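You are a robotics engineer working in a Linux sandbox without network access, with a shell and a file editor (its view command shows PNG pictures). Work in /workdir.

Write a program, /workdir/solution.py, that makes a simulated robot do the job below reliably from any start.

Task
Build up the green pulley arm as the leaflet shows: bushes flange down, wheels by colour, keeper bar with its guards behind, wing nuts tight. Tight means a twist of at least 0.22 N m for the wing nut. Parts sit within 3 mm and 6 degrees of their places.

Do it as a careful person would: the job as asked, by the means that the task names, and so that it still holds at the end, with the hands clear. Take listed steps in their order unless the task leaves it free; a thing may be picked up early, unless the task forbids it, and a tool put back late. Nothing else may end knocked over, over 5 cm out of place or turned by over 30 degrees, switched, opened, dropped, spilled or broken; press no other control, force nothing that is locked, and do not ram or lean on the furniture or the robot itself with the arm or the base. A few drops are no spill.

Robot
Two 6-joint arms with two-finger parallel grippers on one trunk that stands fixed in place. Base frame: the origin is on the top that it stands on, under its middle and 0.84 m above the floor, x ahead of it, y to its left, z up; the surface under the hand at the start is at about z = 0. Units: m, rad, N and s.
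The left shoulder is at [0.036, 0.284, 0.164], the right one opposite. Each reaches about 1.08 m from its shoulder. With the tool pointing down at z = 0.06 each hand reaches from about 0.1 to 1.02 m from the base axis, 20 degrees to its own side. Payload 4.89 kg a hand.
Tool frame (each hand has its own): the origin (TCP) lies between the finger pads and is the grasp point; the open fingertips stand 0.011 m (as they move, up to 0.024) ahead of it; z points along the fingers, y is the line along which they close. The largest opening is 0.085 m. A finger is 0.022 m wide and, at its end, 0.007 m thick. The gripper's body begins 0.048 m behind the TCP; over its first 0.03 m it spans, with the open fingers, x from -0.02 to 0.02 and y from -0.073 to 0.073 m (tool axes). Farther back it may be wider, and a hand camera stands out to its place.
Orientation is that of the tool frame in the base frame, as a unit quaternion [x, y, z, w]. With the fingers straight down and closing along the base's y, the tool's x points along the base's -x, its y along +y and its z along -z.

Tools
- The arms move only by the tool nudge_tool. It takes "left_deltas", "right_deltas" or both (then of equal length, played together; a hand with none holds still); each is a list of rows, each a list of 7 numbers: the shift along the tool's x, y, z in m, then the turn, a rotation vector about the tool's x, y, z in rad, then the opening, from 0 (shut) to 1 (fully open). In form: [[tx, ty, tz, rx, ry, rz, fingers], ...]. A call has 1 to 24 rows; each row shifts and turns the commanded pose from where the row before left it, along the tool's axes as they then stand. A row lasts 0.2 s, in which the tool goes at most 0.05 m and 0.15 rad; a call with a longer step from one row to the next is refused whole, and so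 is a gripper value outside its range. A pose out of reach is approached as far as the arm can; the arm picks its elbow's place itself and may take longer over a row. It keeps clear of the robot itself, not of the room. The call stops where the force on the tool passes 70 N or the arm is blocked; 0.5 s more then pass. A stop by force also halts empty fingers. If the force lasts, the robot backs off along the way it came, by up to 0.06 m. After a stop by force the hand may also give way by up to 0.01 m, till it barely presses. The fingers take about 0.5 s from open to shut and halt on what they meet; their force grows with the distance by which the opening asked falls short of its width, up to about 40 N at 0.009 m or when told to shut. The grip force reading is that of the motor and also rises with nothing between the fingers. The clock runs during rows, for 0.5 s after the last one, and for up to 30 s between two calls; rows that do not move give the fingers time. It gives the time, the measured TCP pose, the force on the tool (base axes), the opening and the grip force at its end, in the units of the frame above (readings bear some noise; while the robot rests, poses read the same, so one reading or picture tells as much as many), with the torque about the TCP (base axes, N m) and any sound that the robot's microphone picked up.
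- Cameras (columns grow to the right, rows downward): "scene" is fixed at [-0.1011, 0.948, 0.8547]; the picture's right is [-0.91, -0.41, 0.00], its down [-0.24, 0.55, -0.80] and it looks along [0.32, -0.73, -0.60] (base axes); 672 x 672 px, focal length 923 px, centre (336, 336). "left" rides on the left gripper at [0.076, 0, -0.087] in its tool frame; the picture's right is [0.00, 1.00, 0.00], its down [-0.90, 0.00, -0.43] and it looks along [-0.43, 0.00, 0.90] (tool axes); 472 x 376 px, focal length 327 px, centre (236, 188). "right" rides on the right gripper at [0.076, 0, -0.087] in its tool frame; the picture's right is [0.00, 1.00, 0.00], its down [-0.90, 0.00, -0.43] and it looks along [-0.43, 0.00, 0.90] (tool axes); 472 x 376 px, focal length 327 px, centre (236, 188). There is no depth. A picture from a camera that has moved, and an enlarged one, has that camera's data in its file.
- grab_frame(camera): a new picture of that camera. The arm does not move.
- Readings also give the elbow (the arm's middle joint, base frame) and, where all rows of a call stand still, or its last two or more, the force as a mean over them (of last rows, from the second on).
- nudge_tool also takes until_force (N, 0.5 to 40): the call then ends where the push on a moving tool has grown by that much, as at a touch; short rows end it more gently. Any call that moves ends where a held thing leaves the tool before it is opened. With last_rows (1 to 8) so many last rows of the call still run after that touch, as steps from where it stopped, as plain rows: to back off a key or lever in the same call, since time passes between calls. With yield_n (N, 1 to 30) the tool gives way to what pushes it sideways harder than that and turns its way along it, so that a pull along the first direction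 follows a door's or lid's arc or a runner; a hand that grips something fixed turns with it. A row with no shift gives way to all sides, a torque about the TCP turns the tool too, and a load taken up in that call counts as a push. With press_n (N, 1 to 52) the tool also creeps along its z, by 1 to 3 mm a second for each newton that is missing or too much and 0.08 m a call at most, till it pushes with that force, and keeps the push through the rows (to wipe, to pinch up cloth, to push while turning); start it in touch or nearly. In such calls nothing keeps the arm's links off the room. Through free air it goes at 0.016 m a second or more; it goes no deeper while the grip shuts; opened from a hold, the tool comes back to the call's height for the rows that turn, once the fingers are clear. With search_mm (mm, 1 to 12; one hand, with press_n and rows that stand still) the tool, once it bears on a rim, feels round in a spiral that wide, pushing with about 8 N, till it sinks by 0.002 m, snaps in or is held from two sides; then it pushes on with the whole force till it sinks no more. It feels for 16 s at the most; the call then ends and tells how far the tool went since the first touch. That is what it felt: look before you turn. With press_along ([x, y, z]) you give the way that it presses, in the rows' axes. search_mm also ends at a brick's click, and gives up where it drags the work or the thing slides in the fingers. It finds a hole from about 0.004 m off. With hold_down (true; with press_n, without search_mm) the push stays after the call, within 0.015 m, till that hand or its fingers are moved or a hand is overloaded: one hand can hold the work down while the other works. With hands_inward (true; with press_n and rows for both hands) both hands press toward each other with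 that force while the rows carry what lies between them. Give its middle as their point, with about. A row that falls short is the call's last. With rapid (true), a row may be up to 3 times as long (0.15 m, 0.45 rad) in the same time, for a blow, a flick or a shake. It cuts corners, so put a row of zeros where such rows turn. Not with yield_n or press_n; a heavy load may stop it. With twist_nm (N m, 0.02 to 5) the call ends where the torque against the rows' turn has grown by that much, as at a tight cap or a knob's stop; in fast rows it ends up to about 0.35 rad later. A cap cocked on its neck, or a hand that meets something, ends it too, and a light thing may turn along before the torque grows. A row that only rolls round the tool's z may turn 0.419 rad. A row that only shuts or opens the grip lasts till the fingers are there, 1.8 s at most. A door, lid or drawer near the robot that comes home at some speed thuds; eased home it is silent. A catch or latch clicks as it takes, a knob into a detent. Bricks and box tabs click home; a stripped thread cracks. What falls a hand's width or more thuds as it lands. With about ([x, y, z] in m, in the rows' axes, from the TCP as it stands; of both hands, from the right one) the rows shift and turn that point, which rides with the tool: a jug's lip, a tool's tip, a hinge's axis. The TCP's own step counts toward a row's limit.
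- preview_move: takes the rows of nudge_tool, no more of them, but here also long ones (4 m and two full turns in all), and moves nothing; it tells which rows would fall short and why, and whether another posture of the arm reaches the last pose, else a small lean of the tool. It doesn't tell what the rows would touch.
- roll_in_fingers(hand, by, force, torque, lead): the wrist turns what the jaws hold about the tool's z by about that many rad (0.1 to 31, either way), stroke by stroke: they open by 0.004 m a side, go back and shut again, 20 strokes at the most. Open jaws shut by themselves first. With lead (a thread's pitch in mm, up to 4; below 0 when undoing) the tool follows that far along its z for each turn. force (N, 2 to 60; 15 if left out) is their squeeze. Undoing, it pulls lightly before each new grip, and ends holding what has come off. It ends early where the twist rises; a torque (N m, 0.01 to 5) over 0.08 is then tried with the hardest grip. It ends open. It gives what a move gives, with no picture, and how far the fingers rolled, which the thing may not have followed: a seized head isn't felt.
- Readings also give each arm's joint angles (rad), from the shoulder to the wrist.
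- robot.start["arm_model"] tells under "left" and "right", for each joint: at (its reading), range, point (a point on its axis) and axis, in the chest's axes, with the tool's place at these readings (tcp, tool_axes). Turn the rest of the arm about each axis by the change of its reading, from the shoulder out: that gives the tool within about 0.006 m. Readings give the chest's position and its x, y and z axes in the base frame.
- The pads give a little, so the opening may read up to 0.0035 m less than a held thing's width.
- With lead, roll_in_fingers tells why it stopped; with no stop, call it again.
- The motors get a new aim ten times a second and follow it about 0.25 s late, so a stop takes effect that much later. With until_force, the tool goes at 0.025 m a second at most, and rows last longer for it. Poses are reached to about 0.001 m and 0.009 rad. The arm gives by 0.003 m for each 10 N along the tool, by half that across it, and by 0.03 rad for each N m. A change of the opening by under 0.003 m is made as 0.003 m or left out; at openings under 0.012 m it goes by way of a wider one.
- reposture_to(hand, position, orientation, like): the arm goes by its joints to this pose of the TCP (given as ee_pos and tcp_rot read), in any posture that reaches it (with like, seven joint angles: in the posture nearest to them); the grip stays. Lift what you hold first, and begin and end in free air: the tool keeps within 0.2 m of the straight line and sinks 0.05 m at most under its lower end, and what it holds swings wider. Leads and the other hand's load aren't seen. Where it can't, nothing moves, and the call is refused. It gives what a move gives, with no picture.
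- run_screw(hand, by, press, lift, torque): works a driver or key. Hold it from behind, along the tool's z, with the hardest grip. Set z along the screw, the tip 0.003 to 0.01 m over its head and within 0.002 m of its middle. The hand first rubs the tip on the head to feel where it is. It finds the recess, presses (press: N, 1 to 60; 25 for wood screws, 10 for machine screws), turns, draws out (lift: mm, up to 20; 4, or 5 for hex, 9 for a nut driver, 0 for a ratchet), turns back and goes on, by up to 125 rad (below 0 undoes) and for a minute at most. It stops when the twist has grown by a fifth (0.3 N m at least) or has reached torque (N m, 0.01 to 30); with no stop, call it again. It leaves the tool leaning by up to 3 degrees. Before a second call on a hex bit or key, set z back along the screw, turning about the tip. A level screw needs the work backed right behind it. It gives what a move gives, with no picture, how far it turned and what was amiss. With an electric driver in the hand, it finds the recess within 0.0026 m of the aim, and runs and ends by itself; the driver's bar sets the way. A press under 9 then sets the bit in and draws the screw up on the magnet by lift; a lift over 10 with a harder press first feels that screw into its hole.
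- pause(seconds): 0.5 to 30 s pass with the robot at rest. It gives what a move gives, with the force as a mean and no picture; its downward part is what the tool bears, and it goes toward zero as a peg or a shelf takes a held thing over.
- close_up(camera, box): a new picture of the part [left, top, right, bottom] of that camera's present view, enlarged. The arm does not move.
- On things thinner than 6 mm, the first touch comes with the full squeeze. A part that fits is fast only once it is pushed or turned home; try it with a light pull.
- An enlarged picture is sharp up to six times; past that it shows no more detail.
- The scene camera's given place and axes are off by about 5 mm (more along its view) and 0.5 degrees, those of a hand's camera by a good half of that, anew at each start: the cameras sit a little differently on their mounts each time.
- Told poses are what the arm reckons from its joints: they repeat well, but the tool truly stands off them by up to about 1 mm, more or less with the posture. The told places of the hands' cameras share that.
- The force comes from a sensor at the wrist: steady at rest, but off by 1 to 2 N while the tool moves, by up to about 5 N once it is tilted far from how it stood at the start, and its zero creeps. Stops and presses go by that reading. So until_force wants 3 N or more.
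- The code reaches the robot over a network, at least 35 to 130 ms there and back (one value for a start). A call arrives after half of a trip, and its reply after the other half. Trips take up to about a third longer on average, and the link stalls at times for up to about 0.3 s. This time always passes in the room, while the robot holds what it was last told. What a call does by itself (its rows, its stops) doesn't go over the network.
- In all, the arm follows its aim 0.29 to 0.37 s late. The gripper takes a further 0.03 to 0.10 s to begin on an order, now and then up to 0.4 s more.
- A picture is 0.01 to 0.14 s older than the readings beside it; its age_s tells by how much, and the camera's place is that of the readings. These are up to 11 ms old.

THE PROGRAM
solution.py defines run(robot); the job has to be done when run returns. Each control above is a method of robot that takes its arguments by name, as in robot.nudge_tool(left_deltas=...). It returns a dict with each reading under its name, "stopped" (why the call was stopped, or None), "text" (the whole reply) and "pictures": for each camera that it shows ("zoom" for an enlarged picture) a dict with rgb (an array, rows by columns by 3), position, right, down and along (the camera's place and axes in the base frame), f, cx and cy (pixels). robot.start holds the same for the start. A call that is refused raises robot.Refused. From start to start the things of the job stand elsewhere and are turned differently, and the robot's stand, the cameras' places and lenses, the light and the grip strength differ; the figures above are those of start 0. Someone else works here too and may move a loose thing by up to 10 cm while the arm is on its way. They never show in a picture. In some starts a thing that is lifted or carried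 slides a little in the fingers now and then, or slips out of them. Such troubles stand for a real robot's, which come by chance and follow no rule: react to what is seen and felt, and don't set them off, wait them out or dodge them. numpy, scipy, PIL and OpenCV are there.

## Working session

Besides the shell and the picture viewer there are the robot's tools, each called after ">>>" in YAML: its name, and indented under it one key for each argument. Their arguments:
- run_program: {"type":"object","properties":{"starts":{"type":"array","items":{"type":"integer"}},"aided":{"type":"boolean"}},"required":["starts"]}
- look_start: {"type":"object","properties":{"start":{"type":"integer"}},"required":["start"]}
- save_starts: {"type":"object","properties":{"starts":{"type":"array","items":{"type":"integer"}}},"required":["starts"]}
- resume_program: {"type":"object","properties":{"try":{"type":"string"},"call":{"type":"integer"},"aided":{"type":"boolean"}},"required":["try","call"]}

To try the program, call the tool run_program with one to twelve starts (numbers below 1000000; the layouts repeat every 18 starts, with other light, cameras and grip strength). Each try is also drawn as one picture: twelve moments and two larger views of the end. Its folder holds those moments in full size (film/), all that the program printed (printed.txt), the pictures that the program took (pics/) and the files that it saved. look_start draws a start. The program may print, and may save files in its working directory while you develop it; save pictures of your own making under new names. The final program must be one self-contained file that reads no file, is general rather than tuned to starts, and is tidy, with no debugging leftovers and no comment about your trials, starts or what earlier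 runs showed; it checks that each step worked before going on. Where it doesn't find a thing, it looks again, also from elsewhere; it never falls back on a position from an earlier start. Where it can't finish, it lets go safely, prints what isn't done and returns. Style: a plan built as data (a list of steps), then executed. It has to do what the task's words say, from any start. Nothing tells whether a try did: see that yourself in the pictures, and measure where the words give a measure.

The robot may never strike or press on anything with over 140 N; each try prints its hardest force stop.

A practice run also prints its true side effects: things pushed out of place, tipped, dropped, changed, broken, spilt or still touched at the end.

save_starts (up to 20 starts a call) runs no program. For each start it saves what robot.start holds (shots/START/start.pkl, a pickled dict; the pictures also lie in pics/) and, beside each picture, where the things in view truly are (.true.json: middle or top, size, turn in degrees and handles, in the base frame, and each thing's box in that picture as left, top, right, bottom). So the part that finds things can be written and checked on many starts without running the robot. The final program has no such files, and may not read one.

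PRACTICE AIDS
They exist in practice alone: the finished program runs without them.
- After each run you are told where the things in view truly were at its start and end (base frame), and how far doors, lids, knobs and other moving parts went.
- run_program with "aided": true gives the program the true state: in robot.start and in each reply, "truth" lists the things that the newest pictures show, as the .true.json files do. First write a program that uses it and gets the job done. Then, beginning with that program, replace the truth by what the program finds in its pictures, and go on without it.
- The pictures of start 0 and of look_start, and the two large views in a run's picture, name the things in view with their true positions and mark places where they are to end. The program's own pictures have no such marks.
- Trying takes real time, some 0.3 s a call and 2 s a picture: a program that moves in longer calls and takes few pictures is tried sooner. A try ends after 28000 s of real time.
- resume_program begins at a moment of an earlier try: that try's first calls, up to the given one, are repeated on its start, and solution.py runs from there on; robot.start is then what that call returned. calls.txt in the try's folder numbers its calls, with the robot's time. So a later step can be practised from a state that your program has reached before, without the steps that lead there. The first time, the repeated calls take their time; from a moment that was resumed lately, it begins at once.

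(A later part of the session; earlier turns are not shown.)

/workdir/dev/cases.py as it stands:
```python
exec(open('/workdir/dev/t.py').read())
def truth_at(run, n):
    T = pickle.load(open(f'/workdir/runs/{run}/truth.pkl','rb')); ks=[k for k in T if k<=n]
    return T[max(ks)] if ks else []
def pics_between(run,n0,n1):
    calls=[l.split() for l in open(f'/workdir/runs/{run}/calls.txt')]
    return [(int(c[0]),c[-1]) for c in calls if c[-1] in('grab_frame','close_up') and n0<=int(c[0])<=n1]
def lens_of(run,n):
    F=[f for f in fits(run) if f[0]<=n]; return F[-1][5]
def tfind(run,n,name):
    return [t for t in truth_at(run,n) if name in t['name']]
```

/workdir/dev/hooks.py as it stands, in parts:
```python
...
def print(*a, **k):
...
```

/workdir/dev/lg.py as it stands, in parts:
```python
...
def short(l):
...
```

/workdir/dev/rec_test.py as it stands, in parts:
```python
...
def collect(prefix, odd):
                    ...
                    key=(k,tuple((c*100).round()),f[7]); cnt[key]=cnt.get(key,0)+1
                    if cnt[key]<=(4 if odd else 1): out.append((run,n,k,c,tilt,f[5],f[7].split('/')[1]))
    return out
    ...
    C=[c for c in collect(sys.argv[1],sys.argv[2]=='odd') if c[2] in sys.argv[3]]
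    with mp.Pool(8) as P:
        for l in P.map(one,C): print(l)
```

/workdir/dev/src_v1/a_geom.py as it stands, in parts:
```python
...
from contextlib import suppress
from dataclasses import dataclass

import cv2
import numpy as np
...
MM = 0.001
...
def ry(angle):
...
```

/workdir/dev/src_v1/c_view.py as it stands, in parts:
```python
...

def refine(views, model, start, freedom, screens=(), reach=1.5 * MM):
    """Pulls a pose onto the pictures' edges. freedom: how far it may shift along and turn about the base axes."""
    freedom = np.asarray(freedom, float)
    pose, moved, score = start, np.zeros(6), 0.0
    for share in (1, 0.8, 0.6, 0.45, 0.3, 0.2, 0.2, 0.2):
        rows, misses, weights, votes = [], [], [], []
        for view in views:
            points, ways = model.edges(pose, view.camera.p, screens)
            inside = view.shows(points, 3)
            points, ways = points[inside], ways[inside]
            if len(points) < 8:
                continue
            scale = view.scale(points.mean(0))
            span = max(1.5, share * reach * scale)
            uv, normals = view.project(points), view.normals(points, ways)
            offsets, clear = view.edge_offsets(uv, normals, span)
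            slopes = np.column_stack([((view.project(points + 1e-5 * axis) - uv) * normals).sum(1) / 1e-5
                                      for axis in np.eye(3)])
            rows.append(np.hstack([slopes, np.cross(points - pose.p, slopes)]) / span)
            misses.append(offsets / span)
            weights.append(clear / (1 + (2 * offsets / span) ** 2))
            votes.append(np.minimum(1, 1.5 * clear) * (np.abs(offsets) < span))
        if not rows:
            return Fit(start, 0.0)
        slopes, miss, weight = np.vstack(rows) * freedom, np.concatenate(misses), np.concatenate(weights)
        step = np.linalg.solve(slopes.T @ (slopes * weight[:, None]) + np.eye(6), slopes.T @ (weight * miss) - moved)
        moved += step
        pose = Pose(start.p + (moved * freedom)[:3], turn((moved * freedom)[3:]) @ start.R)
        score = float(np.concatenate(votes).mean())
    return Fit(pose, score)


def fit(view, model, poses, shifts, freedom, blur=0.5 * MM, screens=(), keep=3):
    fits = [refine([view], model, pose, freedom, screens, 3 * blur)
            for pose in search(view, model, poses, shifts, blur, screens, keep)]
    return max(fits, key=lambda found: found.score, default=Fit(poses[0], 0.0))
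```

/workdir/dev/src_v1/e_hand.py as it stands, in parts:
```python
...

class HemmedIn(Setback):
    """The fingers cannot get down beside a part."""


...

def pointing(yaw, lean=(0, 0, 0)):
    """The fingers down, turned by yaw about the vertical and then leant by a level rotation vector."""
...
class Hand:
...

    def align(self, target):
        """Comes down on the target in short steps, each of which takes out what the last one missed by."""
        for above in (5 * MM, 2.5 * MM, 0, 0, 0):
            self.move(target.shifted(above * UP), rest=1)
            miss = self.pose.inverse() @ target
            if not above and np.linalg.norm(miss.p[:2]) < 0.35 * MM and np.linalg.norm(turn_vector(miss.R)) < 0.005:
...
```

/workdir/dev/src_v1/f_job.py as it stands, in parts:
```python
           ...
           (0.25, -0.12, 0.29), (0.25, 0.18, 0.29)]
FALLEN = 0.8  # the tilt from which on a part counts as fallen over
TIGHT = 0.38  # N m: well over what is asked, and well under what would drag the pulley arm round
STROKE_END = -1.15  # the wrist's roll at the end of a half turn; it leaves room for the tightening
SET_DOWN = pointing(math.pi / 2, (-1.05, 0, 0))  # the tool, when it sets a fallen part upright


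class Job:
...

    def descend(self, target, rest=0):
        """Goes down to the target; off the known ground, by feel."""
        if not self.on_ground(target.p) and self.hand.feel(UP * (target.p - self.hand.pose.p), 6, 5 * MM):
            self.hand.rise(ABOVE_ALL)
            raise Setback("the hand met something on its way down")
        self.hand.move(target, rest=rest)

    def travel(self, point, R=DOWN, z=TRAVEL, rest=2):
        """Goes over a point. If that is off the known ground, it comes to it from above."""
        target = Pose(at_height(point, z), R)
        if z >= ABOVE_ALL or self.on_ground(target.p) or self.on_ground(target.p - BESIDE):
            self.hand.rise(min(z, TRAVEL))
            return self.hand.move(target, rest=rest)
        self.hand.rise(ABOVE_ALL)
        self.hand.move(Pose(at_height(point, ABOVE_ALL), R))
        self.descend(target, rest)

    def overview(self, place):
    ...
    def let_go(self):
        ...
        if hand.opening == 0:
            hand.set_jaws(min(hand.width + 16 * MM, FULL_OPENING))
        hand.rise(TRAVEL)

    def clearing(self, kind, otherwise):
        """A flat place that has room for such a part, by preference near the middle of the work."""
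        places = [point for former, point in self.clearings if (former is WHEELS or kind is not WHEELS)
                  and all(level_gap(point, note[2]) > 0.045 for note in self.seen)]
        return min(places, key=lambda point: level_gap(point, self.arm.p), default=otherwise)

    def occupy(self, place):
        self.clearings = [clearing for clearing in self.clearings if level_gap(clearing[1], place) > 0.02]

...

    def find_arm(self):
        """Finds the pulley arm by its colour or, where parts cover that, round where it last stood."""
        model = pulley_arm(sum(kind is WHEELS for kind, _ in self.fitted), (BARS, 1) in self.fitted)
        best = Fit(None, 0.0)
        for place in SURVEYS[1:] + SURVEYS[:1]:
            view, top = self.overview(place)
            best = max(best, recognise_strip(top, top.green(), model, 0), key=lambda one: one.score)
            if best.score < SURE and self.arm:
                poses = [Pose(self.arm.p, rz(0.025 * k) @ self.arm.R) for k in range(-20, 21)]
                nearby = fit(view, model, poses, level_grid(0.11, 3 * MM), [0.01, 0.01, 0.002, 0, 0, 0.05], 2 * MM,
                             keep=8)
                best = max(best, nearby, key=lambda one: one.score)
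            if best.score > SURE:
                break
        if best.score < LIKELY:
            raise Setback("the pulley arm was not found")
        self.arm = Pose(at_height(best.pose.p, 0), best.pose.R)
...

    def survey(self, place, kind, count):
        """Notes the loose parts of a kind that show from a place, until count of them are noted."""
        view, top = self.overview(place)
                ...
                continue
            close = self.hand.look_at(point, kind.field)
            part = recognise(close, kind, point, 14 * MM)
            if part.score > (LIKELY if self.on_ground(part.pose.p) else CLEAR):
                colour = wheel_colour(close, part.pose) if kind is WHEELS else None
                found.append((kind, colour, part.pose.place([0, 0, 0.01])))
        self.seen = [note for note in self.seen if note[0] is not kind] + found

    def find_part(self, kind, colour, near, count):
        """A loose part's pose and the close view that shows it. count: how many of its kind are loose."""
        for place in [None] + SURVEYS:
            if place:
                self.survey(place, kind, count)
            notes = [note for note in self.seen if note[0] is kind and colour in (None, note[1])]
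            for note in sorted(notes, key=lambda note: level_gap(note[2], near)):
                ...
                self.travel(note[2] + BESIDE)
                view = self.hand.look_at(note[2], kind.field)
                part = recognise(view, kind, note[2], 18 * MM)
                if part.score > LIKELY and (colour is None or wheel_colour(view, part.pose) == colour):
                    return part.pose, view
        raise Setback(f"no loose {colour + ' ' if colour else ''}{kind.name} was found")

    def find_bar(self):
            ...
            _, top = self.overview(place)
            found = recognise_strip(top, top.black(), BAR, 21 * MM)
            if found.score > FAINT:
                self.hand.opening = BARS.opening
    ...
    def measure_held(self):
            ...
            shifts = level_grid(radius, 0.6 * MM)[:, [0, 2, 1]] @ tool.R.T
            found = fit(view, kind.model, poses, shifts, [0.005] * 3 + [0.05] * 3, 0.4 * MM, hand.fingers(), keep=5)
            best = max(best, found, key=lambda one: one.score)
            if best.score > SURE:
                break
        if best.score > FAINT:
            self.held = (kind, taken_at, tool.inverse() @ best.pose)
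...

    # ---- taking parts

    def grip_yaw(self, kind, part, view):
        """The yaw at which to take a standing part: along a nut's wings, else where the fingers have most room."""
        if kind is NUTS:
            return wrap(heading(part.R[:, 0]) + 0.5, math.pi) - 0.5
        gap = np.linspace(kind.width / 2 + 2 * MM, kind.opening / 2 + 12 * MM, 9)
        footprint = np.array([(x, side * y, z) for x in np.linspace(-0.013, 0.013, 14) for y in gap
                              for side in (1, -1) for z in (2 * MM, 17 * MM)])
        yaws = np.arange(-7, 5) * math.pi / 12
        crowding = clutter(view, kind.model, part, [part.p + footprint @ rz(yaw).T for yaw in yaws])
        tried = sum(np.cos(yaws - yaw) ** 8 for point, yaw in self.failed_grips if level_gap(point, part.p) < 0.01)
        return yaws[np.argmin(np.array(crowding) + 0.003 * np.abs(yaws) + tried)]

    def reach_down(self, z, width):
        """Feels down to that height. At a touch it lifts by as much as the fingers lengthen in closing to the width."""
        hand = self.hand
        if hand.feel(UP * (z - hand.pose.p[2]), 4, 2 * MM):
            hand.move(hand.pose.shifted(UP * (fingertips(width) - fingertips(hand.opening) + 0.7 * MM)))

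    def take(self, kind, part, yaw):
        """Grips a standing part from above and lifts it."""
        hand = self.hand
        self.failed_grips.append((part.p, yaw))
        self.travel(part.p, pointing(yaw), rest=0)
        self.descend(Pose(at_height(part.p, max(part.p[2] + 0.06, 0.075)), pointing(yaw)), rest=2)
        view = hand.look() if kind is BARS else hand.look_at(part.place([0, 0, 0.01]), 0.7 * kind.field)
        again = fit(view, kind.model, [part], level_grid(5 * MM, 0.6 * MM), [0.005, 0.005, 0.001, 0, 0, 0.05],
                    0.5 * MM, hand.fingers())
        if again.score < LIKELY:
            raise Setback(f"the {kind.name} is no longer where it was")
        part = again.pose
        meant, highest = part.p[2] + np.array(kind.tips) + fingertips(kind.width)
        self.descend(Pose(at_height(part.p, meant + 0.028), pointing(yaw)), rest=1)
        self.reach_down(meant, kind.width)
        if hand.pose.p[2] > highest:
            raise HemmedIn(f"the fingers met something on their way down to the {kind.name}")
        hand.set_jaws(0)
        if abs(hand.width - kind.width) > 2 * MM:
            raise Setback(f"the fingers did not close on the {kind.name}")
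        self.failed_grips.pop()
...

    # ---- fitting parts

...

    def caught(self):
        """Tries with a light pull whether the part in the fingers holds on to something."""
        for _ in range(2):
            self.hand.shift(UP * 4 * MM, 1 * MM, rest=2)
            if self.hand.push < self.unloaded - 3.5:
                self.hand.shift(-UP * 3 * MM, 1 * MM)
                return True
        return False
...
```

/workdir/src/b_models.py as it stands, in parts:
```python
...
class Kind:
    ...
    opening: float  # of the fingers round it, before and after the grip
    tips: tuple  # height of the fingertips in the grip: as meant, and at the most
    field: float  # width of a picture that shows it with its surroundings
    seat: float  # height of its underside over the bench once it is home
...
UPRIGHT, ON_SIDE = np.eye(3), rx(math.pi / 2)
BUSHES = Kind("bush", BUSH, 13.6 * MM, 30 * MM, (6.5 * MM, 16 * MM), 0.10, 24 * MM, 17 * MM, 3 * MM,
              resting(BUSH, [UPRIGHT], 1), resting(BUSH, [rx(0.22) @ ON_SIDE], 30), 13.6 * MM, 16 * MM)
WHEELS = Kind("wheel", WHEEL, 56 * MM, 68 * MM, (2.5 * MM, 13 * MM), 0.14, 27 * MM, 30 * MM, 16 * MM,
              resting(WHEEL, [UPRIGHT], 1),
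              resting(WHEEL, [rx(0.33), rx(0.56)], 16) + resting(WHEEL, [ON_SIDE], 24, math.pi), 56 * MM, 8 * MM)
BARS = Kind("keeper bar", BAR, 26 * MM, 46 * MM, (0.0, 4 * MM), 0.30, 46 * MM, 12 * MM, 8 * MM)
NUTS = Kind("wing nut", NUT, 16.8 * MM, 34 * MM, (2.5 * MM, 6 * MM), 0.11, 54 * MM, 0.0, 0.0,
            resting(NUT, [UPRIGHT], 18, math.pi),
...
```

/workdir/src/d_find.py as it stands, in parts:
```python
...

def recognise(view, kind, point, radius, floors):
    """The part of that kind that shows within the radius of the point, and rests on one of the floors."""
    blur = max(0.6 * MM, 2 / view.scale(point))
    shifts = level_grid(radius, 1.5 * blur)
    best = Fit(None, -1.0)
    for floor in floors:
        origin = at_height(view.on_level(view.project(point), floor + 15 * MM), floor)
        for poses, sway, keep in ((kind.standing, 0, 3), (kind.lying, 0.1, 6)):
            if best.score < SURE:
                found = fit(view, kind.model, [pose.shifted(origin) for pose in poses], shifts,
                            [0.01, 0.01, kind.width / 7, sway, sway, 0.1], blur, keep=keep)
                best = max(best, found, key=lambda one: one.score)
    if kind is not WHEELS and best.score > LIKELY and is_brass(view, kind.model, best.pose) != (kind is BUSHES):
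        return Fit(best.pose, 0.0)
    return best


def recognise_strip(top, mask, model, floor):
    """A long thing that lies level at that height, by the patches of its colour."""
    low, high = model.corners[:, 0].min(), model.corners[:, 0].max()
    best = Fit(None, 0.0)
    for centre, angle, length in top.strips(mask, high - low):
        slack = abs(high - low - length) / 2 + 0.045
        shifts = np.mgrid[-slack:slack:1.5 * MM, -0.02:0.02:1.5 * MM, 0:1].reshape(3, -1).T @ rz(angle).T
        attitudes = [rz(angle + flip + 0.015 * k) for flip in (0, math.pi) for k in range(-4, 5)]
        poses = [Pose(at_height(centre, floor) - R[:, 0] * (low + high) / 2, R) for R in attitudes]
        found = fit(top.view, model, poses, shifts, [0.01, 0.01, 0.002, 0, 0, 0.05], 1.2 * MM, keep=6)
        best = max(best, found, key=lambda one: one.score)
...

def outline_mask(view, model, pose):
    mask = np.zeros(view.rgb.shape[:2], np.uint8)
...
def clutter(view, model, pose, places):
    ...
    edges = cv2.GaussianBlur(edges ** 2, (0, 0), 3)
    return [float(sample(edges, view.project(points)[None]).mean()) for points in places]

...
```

```bash
cd /workdir && sed -i 's/mp.Pool(8)/mp.Pool(2)/; s/(4 if odd else 1)/(2 if odd else 1)/' dev/rec_test.py && time python3 dev/rec_test.py 022 odd bush,nut | cut -c1-100
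```

```text
56 #162 surv bush z13 t102 -> 0.78 t102 e[-1  0 -1] .20 .78 0.5s
56 #164 find bush z13 t102 -> 0.82 t102 e[ 0  0 -1] .19 .82 0.5s
56 #193 surv bush z13 t102 -> 0.69 t102 e[-1  0 -1] .24 .69 0.5s
56 #195 find bush z13 t102 -> 0.84 t102 e[-1  0 -1] .26 .84 0.5s
56 #228 find bush z13 t102 -> 0.86 t102 e[ 0  0 -2] .24 .86 0.5s
56 #524 surv nut z12 t90 -> 0.77 t90 e[ 0  0 -1] .23 .77 2.2s
56 #598 find nut z12 t90 -> 0.88 t88 e[ 0  1 -5] .24 .88 2.3s
56 #628 find nut z12 t90 -> 0.77 t88 e[ 1  0 -5] .26 .77 2.3s
56 #680 surv nut z12 t13 -> 0.54 t0 e[0 0 0] .54 .45 .46 .41 .40 .43 6.2s
56 #682 find nut z12 t13 -> 0.54 t0 e[-1  0  4] .54 .33 .41 .32 .34 .30 6.6s
56 #699 surv nut z9 t82 -> 0.56 t91 e[-2  0  2] .37 .56 .37 .46 .36 .46 6.2s
56 #701 find nut z9 t82 -> 0.80 t88 e[-1  1  0] .18 .80 2.3s
56 #713 surv nut z9 t82 -> 0.55 t90 e[-2  1  1] .34 .55 .36 .49 .36 .41 6.3s
56 #715 find nut z9 t82 -> 0.82 t88 e[-1  0  0] .18 .82 2.2s
56 #746 find nut z12 t90 -> 0.76 t91 e[-1  0 -1] .23 .76 2.2s
67 #155 surv bush z40 t0 -> 0.72 t0 e[ 0  1 -1] .57 .32 .72 0.5s
67 #157 find bush z40 t0 -> 0.76 t0 e[0 1 0] .32 .39 .76 0.5s
67 #160 surv bush z40 t0 -> 0.74 t0 e[ 0  1 -2] .65 .37 .74 0.5s
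67 #162 find bush z40 t0 -> 0.79 t0 e[0 1 0] .36 .31 .79 0.5s
67 #911 surv nut z7 t116 -> 0.83 t116 e[0 1 1] .28 .83 2.4s
67 #943 surv nut z7 t116 -> 0.83 t116 e[0 1 2] .26 .83 2.1s
72 #154 surv bush z13 t102 -> 0.60 t101 e[ 0  1 -1] .23 .60 .23 .53 .22 .36 1.3s
72 #156 find bush z13 t102 -> 0.74 t102 e[ 0  1 -1] .16 .74 0.6s
72 #183 surv bush z13 t102 -> 0.43 t101 e[ 0  2 23] .20 .38 .20 .43 .13 .40 1.6s
72 #185 find bush z13 t102 -> 0.66 t102 e[ 0  1 -1] .14 .66 .22 .40 .20 .34 1.6s
72 #200 surv bush z13 t102 -> 0.59 t102 e[ 0  1 -2] .23 .59 .18 .53 .13 .31 1.6s
72 #202 find bush z13 t102 -> 0.76 t102 e[ 0  1 -2] .14 .76 0.5s
72 #231 surv bush z13 t102 -> 0.73 t102 e[ 0  0 -1] .26 .73 0.5s
72 #233 find bush z13 t102 -> 0.74 t102 e[ 0  0 -2] .20 .74 0.5s
72 #749 surv nut z11 t121 -> 0.75 t123 e[ 0  0 -2] .21 .75 2.1s
72 #789 surv nut z11 t121 -> 0.71 t124 e[-1  0 -1] .21 .71 2.3s
72 #936 surv nut z11 t121 -> 0.81 t120 e[-1  1 -1] .30 .81 2.2s
72 #957 surv nut z11 t121 -> 0.79 t120 e[ 0  0 -1] .30 .79 2.1s
72 #988 find nut z11 t121 -> 0.65 t117 e[ 0  0 -5] .22 .65 .23 .43 .22 .43 6.5s
72 #1023 find nut z11 t121 -> 0.67 t117 e[ 0  0 -4] .23 .67 .22 .33 .20 .45 6.4s
73 #621 surv nut z12 t90 -> 0.78 t93 e[ 1 -1 -2] .23 .78 2.1s
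73 #689 find nut z12 t90 -> 0.72 t91 e[ 1  0 -2] .20 .72 2.0s
73 #858 surv nut z11 t121 -> 0.69 t120 e[1 0 1] .23 .69 2.2s
73 #859 surv nut z38 t142 -> 0.49 t89 e[20 -6 -2] .23 .40 .28 .49 .23 .46 6.2s
73 #866 surv nut z38 t142 -> 0.47 t87 e[-6  9 -2] .23 .40 .24 .47 .23 .40 5.9s
73 #879 surv nut z11 t121 -> 0.74 t120 e[1 0 0] .27 .74 2.2s
73 #922 surv nut z77 t9 -> 0.56 t0 e[  2  -7 -17] .33 .32 .41 .29 .56 .36 7.0s
80 #498 surv nut z12 t90 -> 0.69 t90 e[-1 -3 -3] .23 .69 2.2s
80 #568 find nut z12 t90 -> 0.71 t90 e[-1 -1 -2] .22 .71 2.3s
80 #598 surv nut z12 t90 -> 0.72 t86 e[-1 -4 -2] .24 .72 2.3s
80 #627 find nut z12 t90 -> 0.71 t91 e[-1 -1 -4] .28 .71 2.2s
80 #655 surv nut z12 t90 -> 0.69 t91 e[-1 -4 -3] .23 .69 2.3s
80 #657 find nut z12 t90 -> 0.69 t91 e[-1 -1 -3] .23 .69 2.2s
80 #724 surv nut z11 t121 -> 0.75 t120 e[ 0 -2 -1] .22 .75 2.1s
83 #176 surv bush z40 t0 -> 0.73 t0 e[  4  -5 -23] .73 0.0s
83 #178 find bush z40 t0 -> 0.73 t0 e[1 0 0] .48 .35 .73 0.5s
83 #181 surv bush z40 t0 -> 0.71 t0 e[  6  -5 -22] .71 0.0s
83 #183 find bush z40 t0 -> 0.77 t0 e[ 1  0 -1] .49 .39 .77 0.6s
86 #633 surv nut z12 t90 -> 0.72 t89 e[ 0 -1 -1] .23 .72 2.1s
86 #708 find nut z12 t90 -> 0.77 t90 e[ 0  0 -1] .18 .77 2.1s
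86 #759 surv nut z8 t90 -> 0.60 t88 e[-1 -2  3] .20 .60 .18 .47 .20 .43 6.8s
86 #760 surv nut z8 t90 -> 0.62 t91 e[ 0 -1  1] .25 .62 .20 .47 .22 .39 6.5s
86 #762 find nut z8 t90 -> 0.70 t88 e[-1 -1 -1] .19 .70 2.3s
86 #788 find nut z8 t90 -> 0.58 t91 e[-1 -1 -1] .20 .58 .24 .30 .23 .27 6.5s
86 #796 surv nut z8 t90 -> 0.58 t88 e[-1 -2  3] .20 .58 .20 .46 .23 .43 6.9s
86 #797 surv nut z8 t90 -> 0.60 t91 e[ 0 -1  1] .25 .60 .21 .42 .35 .42 6.8s
86 #799 find nut z8 t90 -> 0.64 t89 e[ 0 -1 -2] .20 .64 .20 .40 .23 .34 6.1s
86 #822 find nut z8 t90 -> 0.55 t92 e[-2 -1  0] .21 .55 .24 .26 .26 .27 6.0s
real	1m46.658s
user	2m24.145s
sys	0m33.097s
```

```bash
cd /workdir && time python3 dev/rec_test.py 021 normal wheel,bush,nut > /tmp/n.txt; wc -l /tmp/n.txt; python3 - <<'EOF'
import re
for l in open('/tmp/n.txt'):
    m=re.search(r'-> (\S+) t(\d+) e\[(.*?)\]',l); s,t,e=float(m.group(1)),int(m.group(2)),[abs(int(x)) for x in m.group(3).split()]
    if s<0.58 or t>3 or max(e)>(3 if 'find' in l else 6): print(l[:100].rstrip())
EOF
```

```text
276 /tmp/n.txt
59 #17 find wheel z12 t0 -> 0.96 t0 e[-1  1 -4] .96 0.0s
60 #17 find wheel z12 t0 -> 0.96 t0 e[ 0 -1 -4] .96 0.0s
63 #12 surv wheel z12 t0 -> 0.93 t0 e[  1   0 -10] .93 0.0s
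63 #13 surv wheel z12 t0 -> 0.91 t0 e[ -1   1 -12] .91 0.0s
63 #14 surv wheel z12 t0 -> 0.89 t0 e[ -1   1 -12] .89 0.0s
63 #15 surv wheel z12 t0 -> 0.80 t0 e[ 1  1 -9] .80 0.0s
63 #17 find wheel z12 t0 -> 0.95 t0 e[ 3  1 -9] .95 0.0s
66 #12 surv wheel z12 t0 -> 0.92 t0 e[ 9 -3 -6] .92 0.0s
66 #14 surv wheel z12 t0 -> 0.91 t0 e[10 -2 -6] .91 0.0s
66 #17 find wheel z12 t0 -> 0.97 t0 e[ 8 -1 -3] .97 0.0s
70 #13 surv wheel z12 t0 -> 0.87 t0 e[ 1 -5 -7] .87 0.0s
70 #17 find wheel z12 t0 -> 0.88 t0 e[ 1 -4 -3] .88 0.0s
real	0m50.902s
user	1m12.874s
sys	0m15.642s
```

```bash
cd /workdir && python3 - <<'EOF'
exec(open('/workdir/dev/sub.py').read())
sub('src/e_hand.py',[
('''class HemmedIn(Setback):
    """The fingers cannot get down beside a part."""
''','''class HemmedIn(Setback):
    """The fingers cannot get to where they are to go."""
'''),
('''def pointing(yaw, lean=(0, 0, 0)):''','''def gripper_points(opening, length):
    """Points of the fingers and of what carries them, from the tips back by that length, in the tool's frame."""
    return np.array([(x, side * (opening / 2 + out * (7 * MM + 10 * back ** 2)), fingertips(opening) - back)
                     for back in np.arange(0, length, 5 * MM) for x in (-0.011, 0, 0.011)
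                     for out in (0, 0.5, 1) for side in (1, -1)])


def pointing(yaw, lean=(0, 0, 0)):'''),
('''    def align(self, target):
        """Comes down on the target in short steps, each of which takes out what the last one missed by."""
        for above in (5 * MM, 2.5 * MM, 0, 0, 0):
            self.move(target.shifted(above * UP), rest=1)
            miss''','''    def approach(self, point):
        """Goes straight to a point by feel, and no further if it meets something."""
        if self.feel(point - self.pose.p, 6, 5 * MM):
            raise HemmedIn("the hand met something on its way down")

    def align(self, target):
        """Comes down on the target, at the end in short steps that each take out what the last one missed by."""
        if self.pose.p[2] > target.p[2] + 0.01:
            self.approach(target.p + 7 * MM * UP)
        free = self.push
        for above in (5 * MM, 2.5 * MM, 0, 0, 0):
            self.move(target.shifted(above * UP), rest=1)
            if self.push > free + 6:
                raise HemmedIn("the hand met something on its way down")
            miss'''),
])
s=open('/workdir/src/f_job.py').read()
a=s.index('    def reach_down(self, z, width):'); b=s.index('    # ---- fitting parts')
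new='''    def best_pinch(self, kind, part, view):
        """The tool's pose and the width of a pinch that holds a part squarely and keeps clear of other things."""
        corners, bearing = part.place(kind.model.corners), self.hand.bearing(part.p)
        to_arm, solids = self.arm.inverse(), self.arm_model().solids
        pinches, costs, footprints = [], [], []
        for yaw in bearing + np.arange(-10, 11) * math.pi / 12:
            closing = rz(yaw)[:, 1]
            along = corners @ closing
            a, b = (corners[np.abs(along - end) < 0.7 * MM].mean(0) for end in (along.min(), along.max()))
            width = np.ptp(along)
            gripper, tips = (gripper_points(width + ROOM, length) for length in (0.075, 0.02))
            cost = 3 * (1 - unit(b - a) @ closing) + self.tried(part.p, yaw) + 0.003 * abs(yaw)
            for lean, aside in product((0, 0.35, 0.7), (0, 6 * MM, -6 * MM)):
                R = rz(yaw) @ ry(lean) @ DOWN
                grip = Pose((a + b) / 2 + R @ [aside, 0, 4 * MM - fingertips(width)], R)
                fouled = inside((to_arm @ grip).place(gripper), solids, 2 * MM)
                pinches.append((grip, width))
                costs.append(cost + 0.05 * lean + 3 * abs(aside) + fouled.any() + 10 * fouled.mean())
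                footprints.append(grip.place(tips))
        return pinches[np.argmin(np.add(costs, clutter(view, kind.model, part, footprints)))]

    def reach(self, point, width):
        """Feels its way to the point, and tells by how much it falls short.
        At a touch it backs off by as much as the fingers lengthen in closing to the width."""
        hand = self.hand
        way = point - hand.pose.p
        if hand.feel(way, 4, 2 * MM):
            hand.move(hand.pose.shifted(-unit(way) * (fingertips(width) - fingertips(hand.opening) + 0.7 * MM)))
        return (point - hand.pose.p) @ unit(way)

    def take(self, kind, part, yaw):
        """Grips a standing part from above and lifts it."""
        hand = self.hand
        self.grips.append((part.p, yaw))
        self.travel(part.p, pointing(yaw), rest=0)
        self.descend(Pose(at_height(part.p, max(part.p[2] + 0.06, 0.075)), pointing(yaw)), rest=2)
        view = hand.look() if kind is BARS else hand.look_at(part.place([0, 0, 0.01]), 0.7 * kind.field)
        again = fit(view, kind.model, [part], level_grid(5 * MM, 0.6 * MM), [0.005, 0.005, 0.001, 0, 0, 0.05],
                    0.5 * MM, hand.fingers())
        if again.score < LIKELY:
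            raise Setback(f"the {kind.name} is no longer where it was")
        part = again.pose
        grip = part.p + UP * (kind.depth[0] + fingertips(kind.width))
        self.descend(Pose(grip + 0.028 * UP, pointing(yaw)), rest=1)
        if self.reach(at_height(hand.pose.p, grip[2]), kind.width) > np.ptp(kind.depth):
            raise HemmedIn(f"the fingers met something on their way down to the {kind.name}")
        hand.set_jaws(0)
        if abs(hand.width - kind.width) > 2 * MM:
            raise HemmedIn(f"the fingers did not close on the {kind.name}")
        self.grips.pop()
        in_tool = hand.pose.inverse() @ part
        self.held = (kind, hand.pose, Pose(in_tool.p * [1, 0, 1], in_tool.R))
        if kind in (BUSHES, WHEELS) and part.p[2] < 0.01:
            self.clearings.append((kind, part.p))
        hand.move(hand.pose.shifted(UP * 0.02), pace=0.01)

    def pick_up(self, kind, narrowest, widest):
        """Closes the fingers on a part that is only to be set down elsewhere, and draws it out."""
        hand = self.hand
        back = -hand.pose.R[:, 2]
        hand.set_jaws(0)
        if not narrowest < hand.width < widest:
            raise HemmedIn(f"the fingers did not close on the {kind.name}")
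        if self.caught(back):
            raise Setback(f"what was taken for a {kind.name} is not loose")
        self.held = (kind, hand.pose, None)
        hand.feel(back * 0.04, 6, 5 * MM)

    def set_down(self, kind, place, R):
        """Carries the part to a place, lowers it in that attitude of the tool until it touches, and lets go of it."""
        hand = self.hand
        self.travel(place, pointing(lean_and_yaw(R)[1]) if kind is None else hand.pose.R, rest=0)
        hand.move(Pose(at_height(place, 0.1) - R[:, 2] * 0.02, R), rest=2)
        hand.feel(-UP * 0.06, 4, 4 * MM)
        hand.feel(-UP * 0.06, 4, 1.5 * MM)
        self.held = None
        hand.set_jaws(hand.width + 10 * MM)
        hand.move(hand.pose.shifted(UP * 0.04), pace=0.01)
        hand.rise(TRAVEL)
        self.occupy(place)
        self.seen.append((kind, None, at_height(place, 0.014)))
        return place

'''
print(s[a:b][:10])
EOF
```

```text
    def re
```

```bash
cd /workdir && python3 - <<'EOF'
exec(open('/workdir/dev/sub.py').read())
sub('src/a_geom.py',[('''from dataclasses import dataclass
''','''from dataclasses import dataclass
from itertools import product
''')])
sub('src/c_view.py',[
('''def refine(views, model, start, freedom, screens=(), reach=1.5 * MM):
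    """Pulls a pose onto the pictures' edges. freedom: how far it may shift along and turn about the base axes."""
    freedom = np.asarray(freedom, float)
    pose, moved, score = start, np.zeros(6), 0.0
    for share in (1, 0.8, 0.6, 0.45, 0.3, 0.2, 0.2, 0.2):
        rows, misses, weights, votes = [], [], [], []
        for view in views:
            points, ways = model.edges(pose, view.camera.p, screens)
            inside = view.shows(points, 3)
            points, ways = points[inside], ways[inside]
            if len(points) < 8:
                continue
            scale = view.scale(points.mean(0))
            span = max(1.5, share * reach * scale)
            uv, normals = view.project(points), view.normals(points, ways)
            offsets, clear = view.edge_offsets(uv, normals, span)
            slopes = np.column_stack([((view.project(points + 1e-5 * axis) - uv) * normals).sum(1) / 1e-5
                                      for axis in np.eye(3)])
            rows.append(np.hstack([slopes, np.cross(points - pose.p, slopes)]) / span)
            misses.append(offsets / span)
            weights.append(clear / (1 + (2 * offsets / span) ** 2))
            votes.append(np.minimum(1, 1.5 * clear) * (np.abs(offsets) < span))
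        if not rows:
            return Fit(start, 0.0)
        slopes, miss, weight = np.vstack(rows) * freedom, np.concatenate(misses), np.concatenate(weights)
        step = np.linalg.solve(slopes.T @ (slopes * weight[:, None]) + np.eye(6), slopes.T @ (weight * miss) - moved)
        moved += step
        pose = Pose(start.p + (moved * freedom)[:3], turn((moved * freedom)[3:]) @ start.R)
        score = float(np.concatenate(votes).mean())
    return Fit(pose, score)


def fit(view, model, poses, shifts, freedom, blur=0.5 * MM, screens=(), keep=3):
    fits = [refine([view], model, pose, freedom, screens, 3 * blur)
            for pose in search(view, model, poses, shifts, blur, screens, keep)]
    return max(fits, key=lambda found: found.score, default=Fit(poses[0], 0.0))
''','''def best_of(fits, enough=1.0):
    """The best of the fits. It asks for no more of them once one is good enough."""
    best = Fit(Pose(np.zeros(3), UPRIGHT), 0.0)
    for found in fits:
        if found.score > best.score:
            best = found
        if best.score > enough:
            break
    return best


def refine(view, model, start, freedom, screens, reach):
    """Pulls a pose onto the picture's edges. freedom: how far it may shift along and turn about the base axes."""
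    freedom = np.asarray(freedom, float)
    pose, moved, score = start, np.zeros(6), 0.0
    for share in (1, 0.8, 0.6, 0.45, 0.3, 0.2, 0.2, 0.2):
        points, ways = model.edges(pose, view.camera.p, screens)
        shown = view.shows(points, 3)
        points, ways = points[shown], ways[shown]
        if len(points) < 8:
            return Fit(start, 0.0)
        span = max(1.5, share * reach * view.scale(points.mean(0)))
        uv, normals = view.project(points), view.normals(points, ways)
        offsets, clear = view.edge_offsets(uv, normals, span)
        slopes = np.column_stack([((view.project(points + 1e-5 * axis) - uv) * normals).sum(1) / 1e-5
                                  for axis in np.eye(3)])
        slopes = np.hstack([slopes, np.cross(points - pose.p, slopes)]) * freedom / span
        miss = offsets / span
        weight = clear / (1 + 4 * miss ** 2)
        moved += np.linalg.solve(slopes.T @ (slopes * weight[:, None]) + np.eye(6), slopes.T @ (weight * miss) - moved)
        pose = Pose(start.p + (moved * freedom)[:3], turn((moved * freedom)[3:]) @ start.R)
        score = float(np.mean(np.minimum(1, 1.5 * clear) * (np.abs(miss) < 1)))
    return Fit(pose, score)


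def fit(view, model, poses, shifts, freedom, blur=0.5 * MM, screens=(), keep=3):
    """The best fit of a model to a picture, from among the poses and their shifts."""
    return best_of(refine(view, model, pose, freedom, screens, 3 * blur)
                   for pose in search(view, model, poses, shifts, blur, screens, keep))
'''),
])
s=open('/workdir/src/d_find.py').read()
a=s.index('def recognise(view'); b=s.index('def outline_mask')
s=s[:a]+'''def recognise(view, kind, point, radius, floors):
    """The part of that kind that shows within the radius of the point, and rests on one of the floors."""
    blur = max(0.6 * MM, 2 / view.scale(point))
    shifts = level_grid(radius, 1.5 * blur)
    origins = [at_height(view.on_level(view.project(point), floor + 15 * MM), floor) for floor in floors]
    best = best_of((fit(view, kind.model, [pose.shifted(origin) for pose in poses], shifts,
                        [0.01, 0.01, kind.width / 8, sway, sway, 0.1], blur, keep=keep)
                    for origin in origins for poses, sway, keep in ((kind.standing, 0, 3), (kind.lying, 0.1, 6))), SURE)
    if kind is not WHEELS and best.score > LIKELY and is_brass(view, kind.model, best.pose) != (kind is BUSHES):
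        return Fit(best.pose, 0.0)
    return best


def recognise_strip(top, mask, model, floor):
    """A long thing that lies level at that height, by the patches of its colour."""
    low, high = model.corners[:, 0].min(), model.corners[:, 0].max()
    fits = []
    for centre, angle, length in top.strips(mask, high - low):
        slack = abs(high - low - length) / 2 + 0.045
        shifts = np.mgrid[-slack:slack:1.5 * MM, -0.02:0.02:1.5 * MM, 0:1].reshape(3, -1).T @ rz(angle).T
        attitudes = [rz(angle + flip + 0.015 * k) for flip in (0, math.pi) for k in range(-4, 5)]
        poses = [Pose(at_height(centre, floor) - R[:, 0] * (low + high) / 2, R) for R in attitudes]
        fits.append(fit(top.view, model, poses, shifts, [0.01, 0.01, 0.002, 0, 0, 0.05], 1.2 * MM, keep=6))
    return best_of(fits)


'''+s[b:]
open('/workdir/src/d_find.py','w').write(s)

sub('src/e_hand.py',[
('''class HemmedIn(Setback):
    """The fingers cannot get to where they are to go."""


''',''),
('''    def approach(self, point):
        """Goes straight to a point by feel, and no further if it meets something."""
        if self.feel(point - self.pose.p, 6, 5 * MM):
            raise HemmedIn("the hand met something on its way down")

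    def align(self, target):
        """Comes down on the target, at the end in short steps that each take out what the last one missed by."""
        if self.pose.p[2] > target.p[2] + 0.01:
            self.approach(target.p + 7 * MM * UP)
        free = self.push
        for above in (5 * MM, 2.5 * MM, 0, 0, 0):
            self.move(target.shifted(above * UP), rest=1)
            if self.push > free + 6:
                raise HemmedIn("the hand met something on its way down")
''','''    def descend(self, target, rest=0):
        """Goes down to the target by feel. If it meets something, it goes back."""
        start = self.pose
        if self.feel(target.p - start.p, 6, 5 * MM):
            self.move(start)
            raise Setback("the hand met something on its way down")
        self.move(target, rest=rest)

    def align(self, target):
        """Comes down on the target, at the end in short steps that each take out what the last one missed by."""
        self.descend(target.shifted(5 * MM * UP), rest=1)
        free = self.push
        for above in (2.5 * MM, 0, 0, 0):
            self.move(target.shifted(above * UP), rest=1)
            if self.push > free + 6:
                raise Setback("the hand met something on its way down")
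'''),
])

s=open('/workdir/src/f_job.py').read()
a=s.index('    # ---- taking parts'); b=s.index('    # ---- fitting parts')
s=s[:a]+'''    # ---- taking parts

    def failed_yaws(self, part):
        return [yaw for point, yaw in self.failed_grips if level_gap(point, part.p) < 0.01]

    def yaw_cost(self, part, yaw):
        """Speaks for small yaws, and against those at which a grip of this part has failed."""
        return 0.003 * abs(yaw) + sum(math.cos(yaw - failed) ** 8 for failed in self.failed_yaws(part))

    def grip_yaw(self, kind, part, view):
        """The yaw at which to take a standing part: along a nut's wings, else where the fingers have most room."""
        if kind is NUTS:
            return wrap(heading(part.R[:, 0]) + 0.5, math.pi) - 0.5
        gap = np.linspace(kind.width / 2 + 2 * MM, kind.opening / 2 + 12 * MM, 9)
        footprint = np.array([(x, side * y, z) for x in np.linspace(-0.013, 0.013, 14) for y in gap
                              for side in (1, -1) for z in (2 * MM, 17 * MM)])
        yaws = np.arange(-7, 5) * math.pi / 12
        crowding = clutter(view, kind.model, part, [part.p + footprint @ rz(yaw).T for yaw in yaws])
        return yaws[np.argmin(crowding + [self.yaw_cost(part, yaw) for yaw in yaws])]

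    def best_pinch(self, kind, part, view):
        """The tool's pose and the width of a pinch that holds a part squarely and keeps clear of other things."""
        corners, to_arm, solids = part.place(kind.model.corners), self.arm.inverse(), self.arm_model().solids
        pinches, costs, footprints = [], [], []
        for yaw in self.hand.bearing(part.p) + np.arange(-10, 11) * math.pi / 12:
            closing = rz(yaw)[:, 1]
            along = corners @ closing
            a, b = (corners[np.abs(along - end) < 0.7 * MM].mean(0) for end in (along.min(), along.max()))
            width, skew = np.ptp(along), 1 - unit(b - a) @ closing
            gripper, tips = (gripper_points(width + PLAY, length) for length in (0.075, 0.02))
            for lean, aside in product((0, 0.35, 0.7), (0, 6 * MM, -6 * MM)):
                R = rz(yaw) @ ry(lean) @ DOWN
                grip = Pose((a + b) / 2 + R @ [aside, 0, 4 * MM - fingertips(width)], R)
                fouled = inside((to_arm @ grip).place(gripper), solids, 2 * MM)
                pinches.append((grip, width))
                footprints.append(grip.place(tips))
                costs.append(3 * skew + 0.05 * lean + 3 * abs(aside) + self.yaw_cost(part, yaw)
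                             + fouled.any() + 10 * fouled.mean())
        return pinches[np.argmin(clutter(view, kind.model, part, footprints) + costs)]

    def reach(self, kind, point, width, leeway):
        """Feels its way to the point, of which it may fall short by the leeway, and closes the fingers.
        At a touch it first backs off by as much as they lengthen in closing to the width."""
        hand = self.hand
        way = point - hand.pose.p
        self.unloaded = hand.push
        if hand.feel(way, 4, 2 * MM):
            hand.move(hand.pose.shifted(-unit(way) * (fingertips(width) - fingertips(hand.opening) + 0.7 * MM)))
        if (point - hand.pose.p) @ unit(way) > leeway:
            raise Setback(f"the fingers met something on their way to the {kind.name}")
        hand.set_jaws(0)

    def take(self, kind, part, yaw):
        """Grips a standing part from above and lifts it."""
        hand, R = self.hand, pointing(yaw)
        self.failed_grips.append((part.p, yaw))
        self.travel(part.p, R, rest=0)
        hand.descend(Pose(at_height(part.p, max(part.p[2] + 0.06, 0.075)), R), rest=2)
        view = hand.look() if kind is BARS else hand.look_at(part.place([0, 0, 0.01]), 0.7 * kind.field)
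        again = fit(view, kind.model, [part], level_grid(5 * MM, 0.6 * MM), [0.005, 0.005, 0.001, 0, 0, 0.05],
                    0.5 * MM, hand.fingers())
        if again.score < LIKELY:
            raise Setback(f"the {kind.name} is no longer where it was")
        part = again.pose
        height = part.p[2] + kind.tip_level + fingertips(kind.width)
        hand.descend(Pose(at_height(part.p, height + 0.028), R), rest=1)
        self.reach(kind, at_height(hand.pose.p, height), kind.width, kind.leeway)
        if abs(hand.width - kind.width) > 2 * MM:
            raise Setback(f"the fingers did not close on the {kind.name}")
        self.failed_grips.pop()
        in_tool = hand.pose.inverse() @ part
        self.held = (kind, hand.pose, Pose(in_tool.p * [1, 0, 1], in_tool.R))
        if kind in (BUSHES, WHEELS) and part.p[2] < 0.01:
            self.clearings.append((kind, part.p))
        hand.move(hand.pose.shifted(UP * 0.02), pace=0.01)

    def carry_to(self, kind, place, R):
        """Draws a pinched part out and sets it down at the place, with the tool in the attitude R."""
        hand = self.hand
        back = -hand.pose.R[:, 2]
        if self.caught(back):
            raise Setback(f"what was taken for a {kind.name} is not loose")
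        self.failed_grips.pop()
        self.held = (kind, hand.pose, None)
        hand.feel(back * 0.04, 6, 5 * MM)
        self.travel(place, pointing(lean_and_yaw(R)[1]), rest=0)
        hand.move(Pose(at_height(place - R[:, 2] * 0.02, 0.1), R))
        hand.descend(hand.pose.shifted(-UP * 0.04), rest=2)
        hand.feel(-UP * 0.06, 4, 1.5 * MM)
        self.held = None
        hand.set_jaws(hand.width + 10 * MM)
        hand.move(hand.pose.shifted(UP * 0.04), pace=0.01)
        hand.rise(TRAVEL)
        self.occupy(place)
        self.seen.append((kind, None, at_height(place, 0.014)))

    def stand_up(self, kind, part, place):
        """Takes a fallen part across its axis, swings it nearly upright and sets it down at the place.
        A nut that rests on its wing tips is only swung onto its side."""
        hand = self.hand
        axis, swing = part.R[:, 2], 1.05
        if part.tilt > OVERTURNED:
            axis, swing = unit(at_height(axis, 0)), part.tilt - 1.5
        centre, across = part.place([0, 0, kind.lying_grip]), unit(np.cross(axis, UP))
        if kind is NUTS:
            across = unit(across + part.R[:, 0] * np.sign(part.R[:, 0] @ across))
        lean, yaw = lean_and_yaw(np.column_stack([axis, across, np.cross(axis, across)]))
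        bearing = hand.bearing(centre)
        R = pointing(bearing + np.clip(wrap(yaw - bearing), -ROLL_RANGE, ROLL_RANGE), lean)
        self.failed_grips.append((part.p, yaw))
        hand.opening = kind.lying_width + 6 * MM
        self.travel(centre, R, rest=0)
        grip = centre - R[:, 2] * (fingertips(hand.opening) - 5 * MM)
        hand.align(Pose(grip + UP * (kind.lying_width / 2 + 8 * MM), R))
        self.reach(kind, at_height(hand.pose.p, grip[2] - 6 * MM), kind.lying_width, 16 * MM)
        if abs(hand.width - kind.lying_width) > 3 * MM:
            raise Setback(f"the fingers did not close on the fallen {kind.name}")
        self.carry_to(kind, place, pointing(math.pi / 2, (-swing, 0, 0)))

    def move_out(self, kind, part, view, place):
        """Pinches a part that is propped up or hemmed in, and carries it to the place."""
        hand = self.hand
        grip, width = self.best_pinch(kind, part, view)
        self.failed_grips.append((part.p, lean_and_yaw(grip.R)[1]))
        hand.opening = width + PLAY
        before = grip.shifted(-grip.R[:, 2] * 0.035)
        self.travel(grip.p - grip.R[:, 2] * 0.08, grip.R, max(TRAVEL, grip.p[2] + 0.08), rest=0)
        hand.descend(grip.shifted(-grip.R[:, 2] * 0.08))
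        hand.descend(before, rest=1)
        self.reach(kind, grip.p, width, 12 * MM)
        if not 3 * MM < hand.width < width + 4 * MM:
            raise Setback(f"the fingers did not close on the {kind.name}")
        self.carry_to(kind, place, grip.R)

    def awkward(self, kind, part):
        """Whether a part had better be moved to a flat, open place first."""
        along, across, _ = self.arm.inverse().place(part.p)
        one_grip_only = kind is NUTS or part.tilt > FALLEN
        return (abs(across) < 0.07 and -0.27 < along < 0.2 or PROPPED < part.tilt < FALLEN
                or one_grip_only and self.failed_yaws(part))

    def fetch(self, kind, station):
        """Finds a part for the station and takes it, the right way up."""
        if kind is BARS:
            bar = self.find_bar()
            return self.take(kind, bar, wrap(heading(bar.R[:, 0]), math.pi))
        colour, near = self.colours[station] if kind is WHEELS else None, self.studs[station]
        for _ in range(6):
            part, view = self.find_part(kind, colour, near, len(STATIONS) - station)
            places = self.free_places(kind, part)
            near = places[0] if places else part.p
            if places and self.awkward(kind, part):
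                self.move_out(kind, part, view, near)
            elif part.tilt > FALLEN:
                self.stand_up(kind, part, near)
            else:
                return self.take(kind, part, self.grip_yaw(kind, part, view))
        raise Setback(f"the {kind.name} could not be set upright")

'''+s[b:]
open('/workdir/src/f_job.py','w').write(s)
sub('src/f_job.py',[
('''FALLEN = 0.8  # the tilt from which on a part counts as fallen over
''','''PROPPED, FALLEN, OVERTURNED = 0.12, 0.8, 1.92  # the tilts from which on a part counts as such
PLAY = 9 * MM  # by which the fingers open wider than what they are to pinch
'''),
('''SET_DOWN = pointing(math.pi / 2, (-1.05, 0, 0))  # the tool, when it sets a fallen part upright
''',''),
('''    def descend(self, target, rest=0):
        """Goes down to the target; off the known ground, by feel."""
        if not self.on_ground(target.p) and self.hand.feel(UP * (target.p - self.hand.pose.p), 6, 5 * MM):
            self.hand.rise(ABOVE_ALL)
            raise Setback("the hand met something on its way down")
        self.hand.move(target, rest=rest)

''',''),
('''        self.descend(target, rest)
''','''        self.hand.descend(target, rest)
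'''),
('''            hand.set_jaws(min(hand.width + 16 * MM, FULL_OPENING))
        hand.rise(TRAVEL)

    def clearing(self, kind, otherwise):
        """A flat place that has room for such a part, by preference near the middle of the work."""
        places = [point for former, point in self.clearings if (former is WHEELS or kind is not WHEELS)
                  and all(level_gap(point, note[2]) > 0.045 for note in self.seen)]
        return min(places, key=lambda point: level_gap(point, self.arm.p), default=otherwise)
''','''            hand.set_jaws(min(hand.width + 16 * MM, FULL_OPENING))
        if hand.pose.p[2] < 0.06:
            hand.shift(-hand.pose.R[:, 2] * 0.04, 0.01)
        hand.rise(TRAVEL)

    def free_places(self, kind, part):
        """Other flat places that have room for a part, those near the middle of the work first."""
        places = [point for former, point in self.clearings if (former is WHEELS or kind is not WHEELS)
                  and all(level_gap(point, note[2]) > 0.045 for note in self.seen)]
        return sorted(places, key=lambda point: level_gap(point, self.arm.p) + (level_gap(point, part.p) < 0.03))
'''),
('''    def find_arm(self):
        """Finds the pulley arm by its colour or, where parts cover that, round where it last stood."""
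        model = pulley_arm(sum(kind is WHEELS for kind, _ in self.fitted), (BARS, 1) in self.fitted)
        best = Fit(None, 0.0)
        for place in SURVEYS[1:] + SURVEYS[:1]:
            view, top = self.overview(place)
            best = max(best, recognise_strip(top, top.green(), model, 0), key=lambda one: one.score)
            if best.score < SURE and self.arm:
                poses = [Pose(self.arm.p, rz(0.025 * k) @ self.arm.R) for k in range(-20, 21)]
                nearby = fit(view, model, poses, level_grid(0.11, 3 * MM), [0.01, 0.01, 0.002, 0, 0, 0.05], 2 * MM,
                             keep=8)
                best = max(best, nearby, key=lambda one: one.score)
            if best.score > SURE:
                break
        if best.score < LIKELY:
''','''    def arm_model(self):
        return pulley_arm(sum(kind is WHEELS for kind, _ in self.fitted), (BARS, 1) in self.fitted)

    def find_arm(self):
        """Finds the pulley arm by its colour or, where parts cover that, round where it last stood."""
        model = self.arm_model()

        def sightings():
            for place in SURVEYS[1:] + SURVEYS[:1]:
                view, top = self.overview(place)
                yield recognise_strip(top, top.green(), model, 0)
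                if self.arm:
                    poses = [Pose(self.arm.p, rz(0.025 * k) @ self.arm.R) for k in range(-20, 21)]
                    yield fit(view, model, poses, level_grid(0.11, 3 * MM), [0.01, 0.01, 0.002, 0, 0, 0.05], 2 * MM,
                              keep=8)

        best = best_of(sightings(), SURE)
        if best.score < LIKELY:
'''),
('''    def survey(self, place, kind, count):
''','''    def look_for(self, kind, point, radius, floors):
        """The pose of a loose part of that kind near the point, or None, and the enlarged view that shows it."""
        view = self.hand.look_at(point, kind.field)
        found = recognise(view, kind, point, radius, floors)
        usual = self.on_ground(found.pose.p) and found.pose.p[2] < 0.02
        loose = all(level_gap(found.pose.p, top) > 12 * MM for top in self.studs)
        return found.pose if loose and found.score > (LIKELY if usual else CLEAR) else None, view

    def survey(self, place, kind, count, floors=FLOORS[:1]):
'''),
('''            close = self.hand.look_at(point, kind.field)
            part = recognise(close, kind, point, 14 * MM)
            if part.score > (LIKELY if self.on_ground(part.pose.p) else CLEAR):
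                colour = wheel_colour(close, part.pose) if kind is WHEELS else None
                found.append((kind, colour, part.pose.place([0, 0, 0.01])))
''','''            part, close = self.look_for(kind, point, 14 * MM, floors)
            if part:
                found.append((kind, wheel_colour(close, part) if kind is WHEELS else None, part.place([0, 0, 0.01])))
'''),
('''        for place in [None] + SURVEYS:
            if place:
                self.survey(place, kind, count)
''','''        for tries, place in enumerate([None] + SURVEYS):
            if place:
                self.survey(place, kind, count, FLOORS[:tries])
'''),
('''                view = self.hand.look_at(note[2], kind.field)
                part = recognise(view, kind, note[2], 18 * MM)
                if part.score > LIKELY and (colour is None or wheel_colour(view, part.pose) == colour):
                    return part.pose, view
''','''                part, view = self.look_for(kind, note[2], 18 * MM, FLOORS)
                if part and (colour is None or wheel_colour(view, part) == colour):
                    return part, view
'''),
('''            found = recognise_strip(top, top.black(), BAR, 21 * MM)
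''','''            found = best_of((recognise_strip(top, top.black(), BAR, floor) for floor in (21 * MM, 45 * MM)), CLEAR)
'''),
('''        best = Fit(None, 0.0)
        for steps, radius in ((0, 3 * MM), (8, 10 * MM)):
            tilts''','''
        def slid_by(steps, radius):
            tilts'''),
('''            found = fit(view, kind.model, poses, shifts, [0.005] * 3 + [0.05] * 3, 0.4 * MM, hand.fingers(), keep=5)
            best = max(best, found, key=lambda one: one.score)
            if best.score > SURE:
                break
''','''            return fit(view, kind.model, poses, shifts, [0.005] * 3 + [0.05] * 3, 0.4 * MM, hand.fingers(), keep=5)

        best = best_of((slid_by(*scope) for scope in ((0, 3 * MM), (8, 10 * MM))), SURE)
'''),
('''    def caught(self):
        """Tries with a light pull whether the part in the fingers holds on to something."""
        for _ in range(2):
            self.hand.shift(UP * 4 * MM, 1 * MM, rest=2)
            if self.hand.push < self.unloaded - 3.5:
                self.hand.shift(-UP * 3 * MM, 1 * MM)
''','''    def caught(self, way=UP):
        """Tries with a light pull whether the part in the fingers holds on to something."""
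        for _ in range(2):
            self.hand.shift(way * 4 * MM, 1 * MM, rest=2)
            if self.hand.push < self.unloaded - 3.5:
                self.hand.shift(-way * 3 * MM, 1 * MM)
'''),
])
sub('src/d_find.py',[('''    return [float(sample(edges, view.project(points)[None]).mean()) for points in places]''','''    return sample(edges, view.project(np.array(places))).mean(axis=1)''')])
sub('src/b_models.py',[
('''    tips: tuple  # height of the fingertips in the grip: as meant, and at the most
''','''    tip_level: float  # height of the fingertips in the grip
    leeway: float  # by which they may stay higher
'''),
('30 * MM, (6.5 * MM, 16 * MM), 0.10','30 * MM, 6.5 * MM, 9.5 * MM, 0.10'),
('68 * MM, (2.5 * MM, 13 * MM), 0.14','68 * MM, 2.5 * MM, 10.5 * MM, 0.14'),
('46 * MM, (0.0, 4 * MM), 0.30','46 * MM, 0.0, 4 * MM, 0.30'),
('34 * MM, (2.5 * MM, 6 * MM), 0.11','34 * MM, 2.5 * MM, 3.5 * MM, 0.11'),
])
EOF
grep -n "HemmedIn\|self.descend\|clearing(\|\.tips\|refine(" src/*.py; ./build.sh && python3 -m pyflakes solution.py; awk 'length>120{print FILENAME": "FNR}' src/*.py
```

```text
src/c_view.py:118:def refine(view, model, start, freedom, screens, reach):
src/c_view.py:144:    return best_of(refine(view, model, pose, freedom, screens, 3 * blur)
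src/e_hand.py:134:        self.descend(target.shifted(5 * MM * UP), rest=1)
python3.13: No module named pyflakes
```

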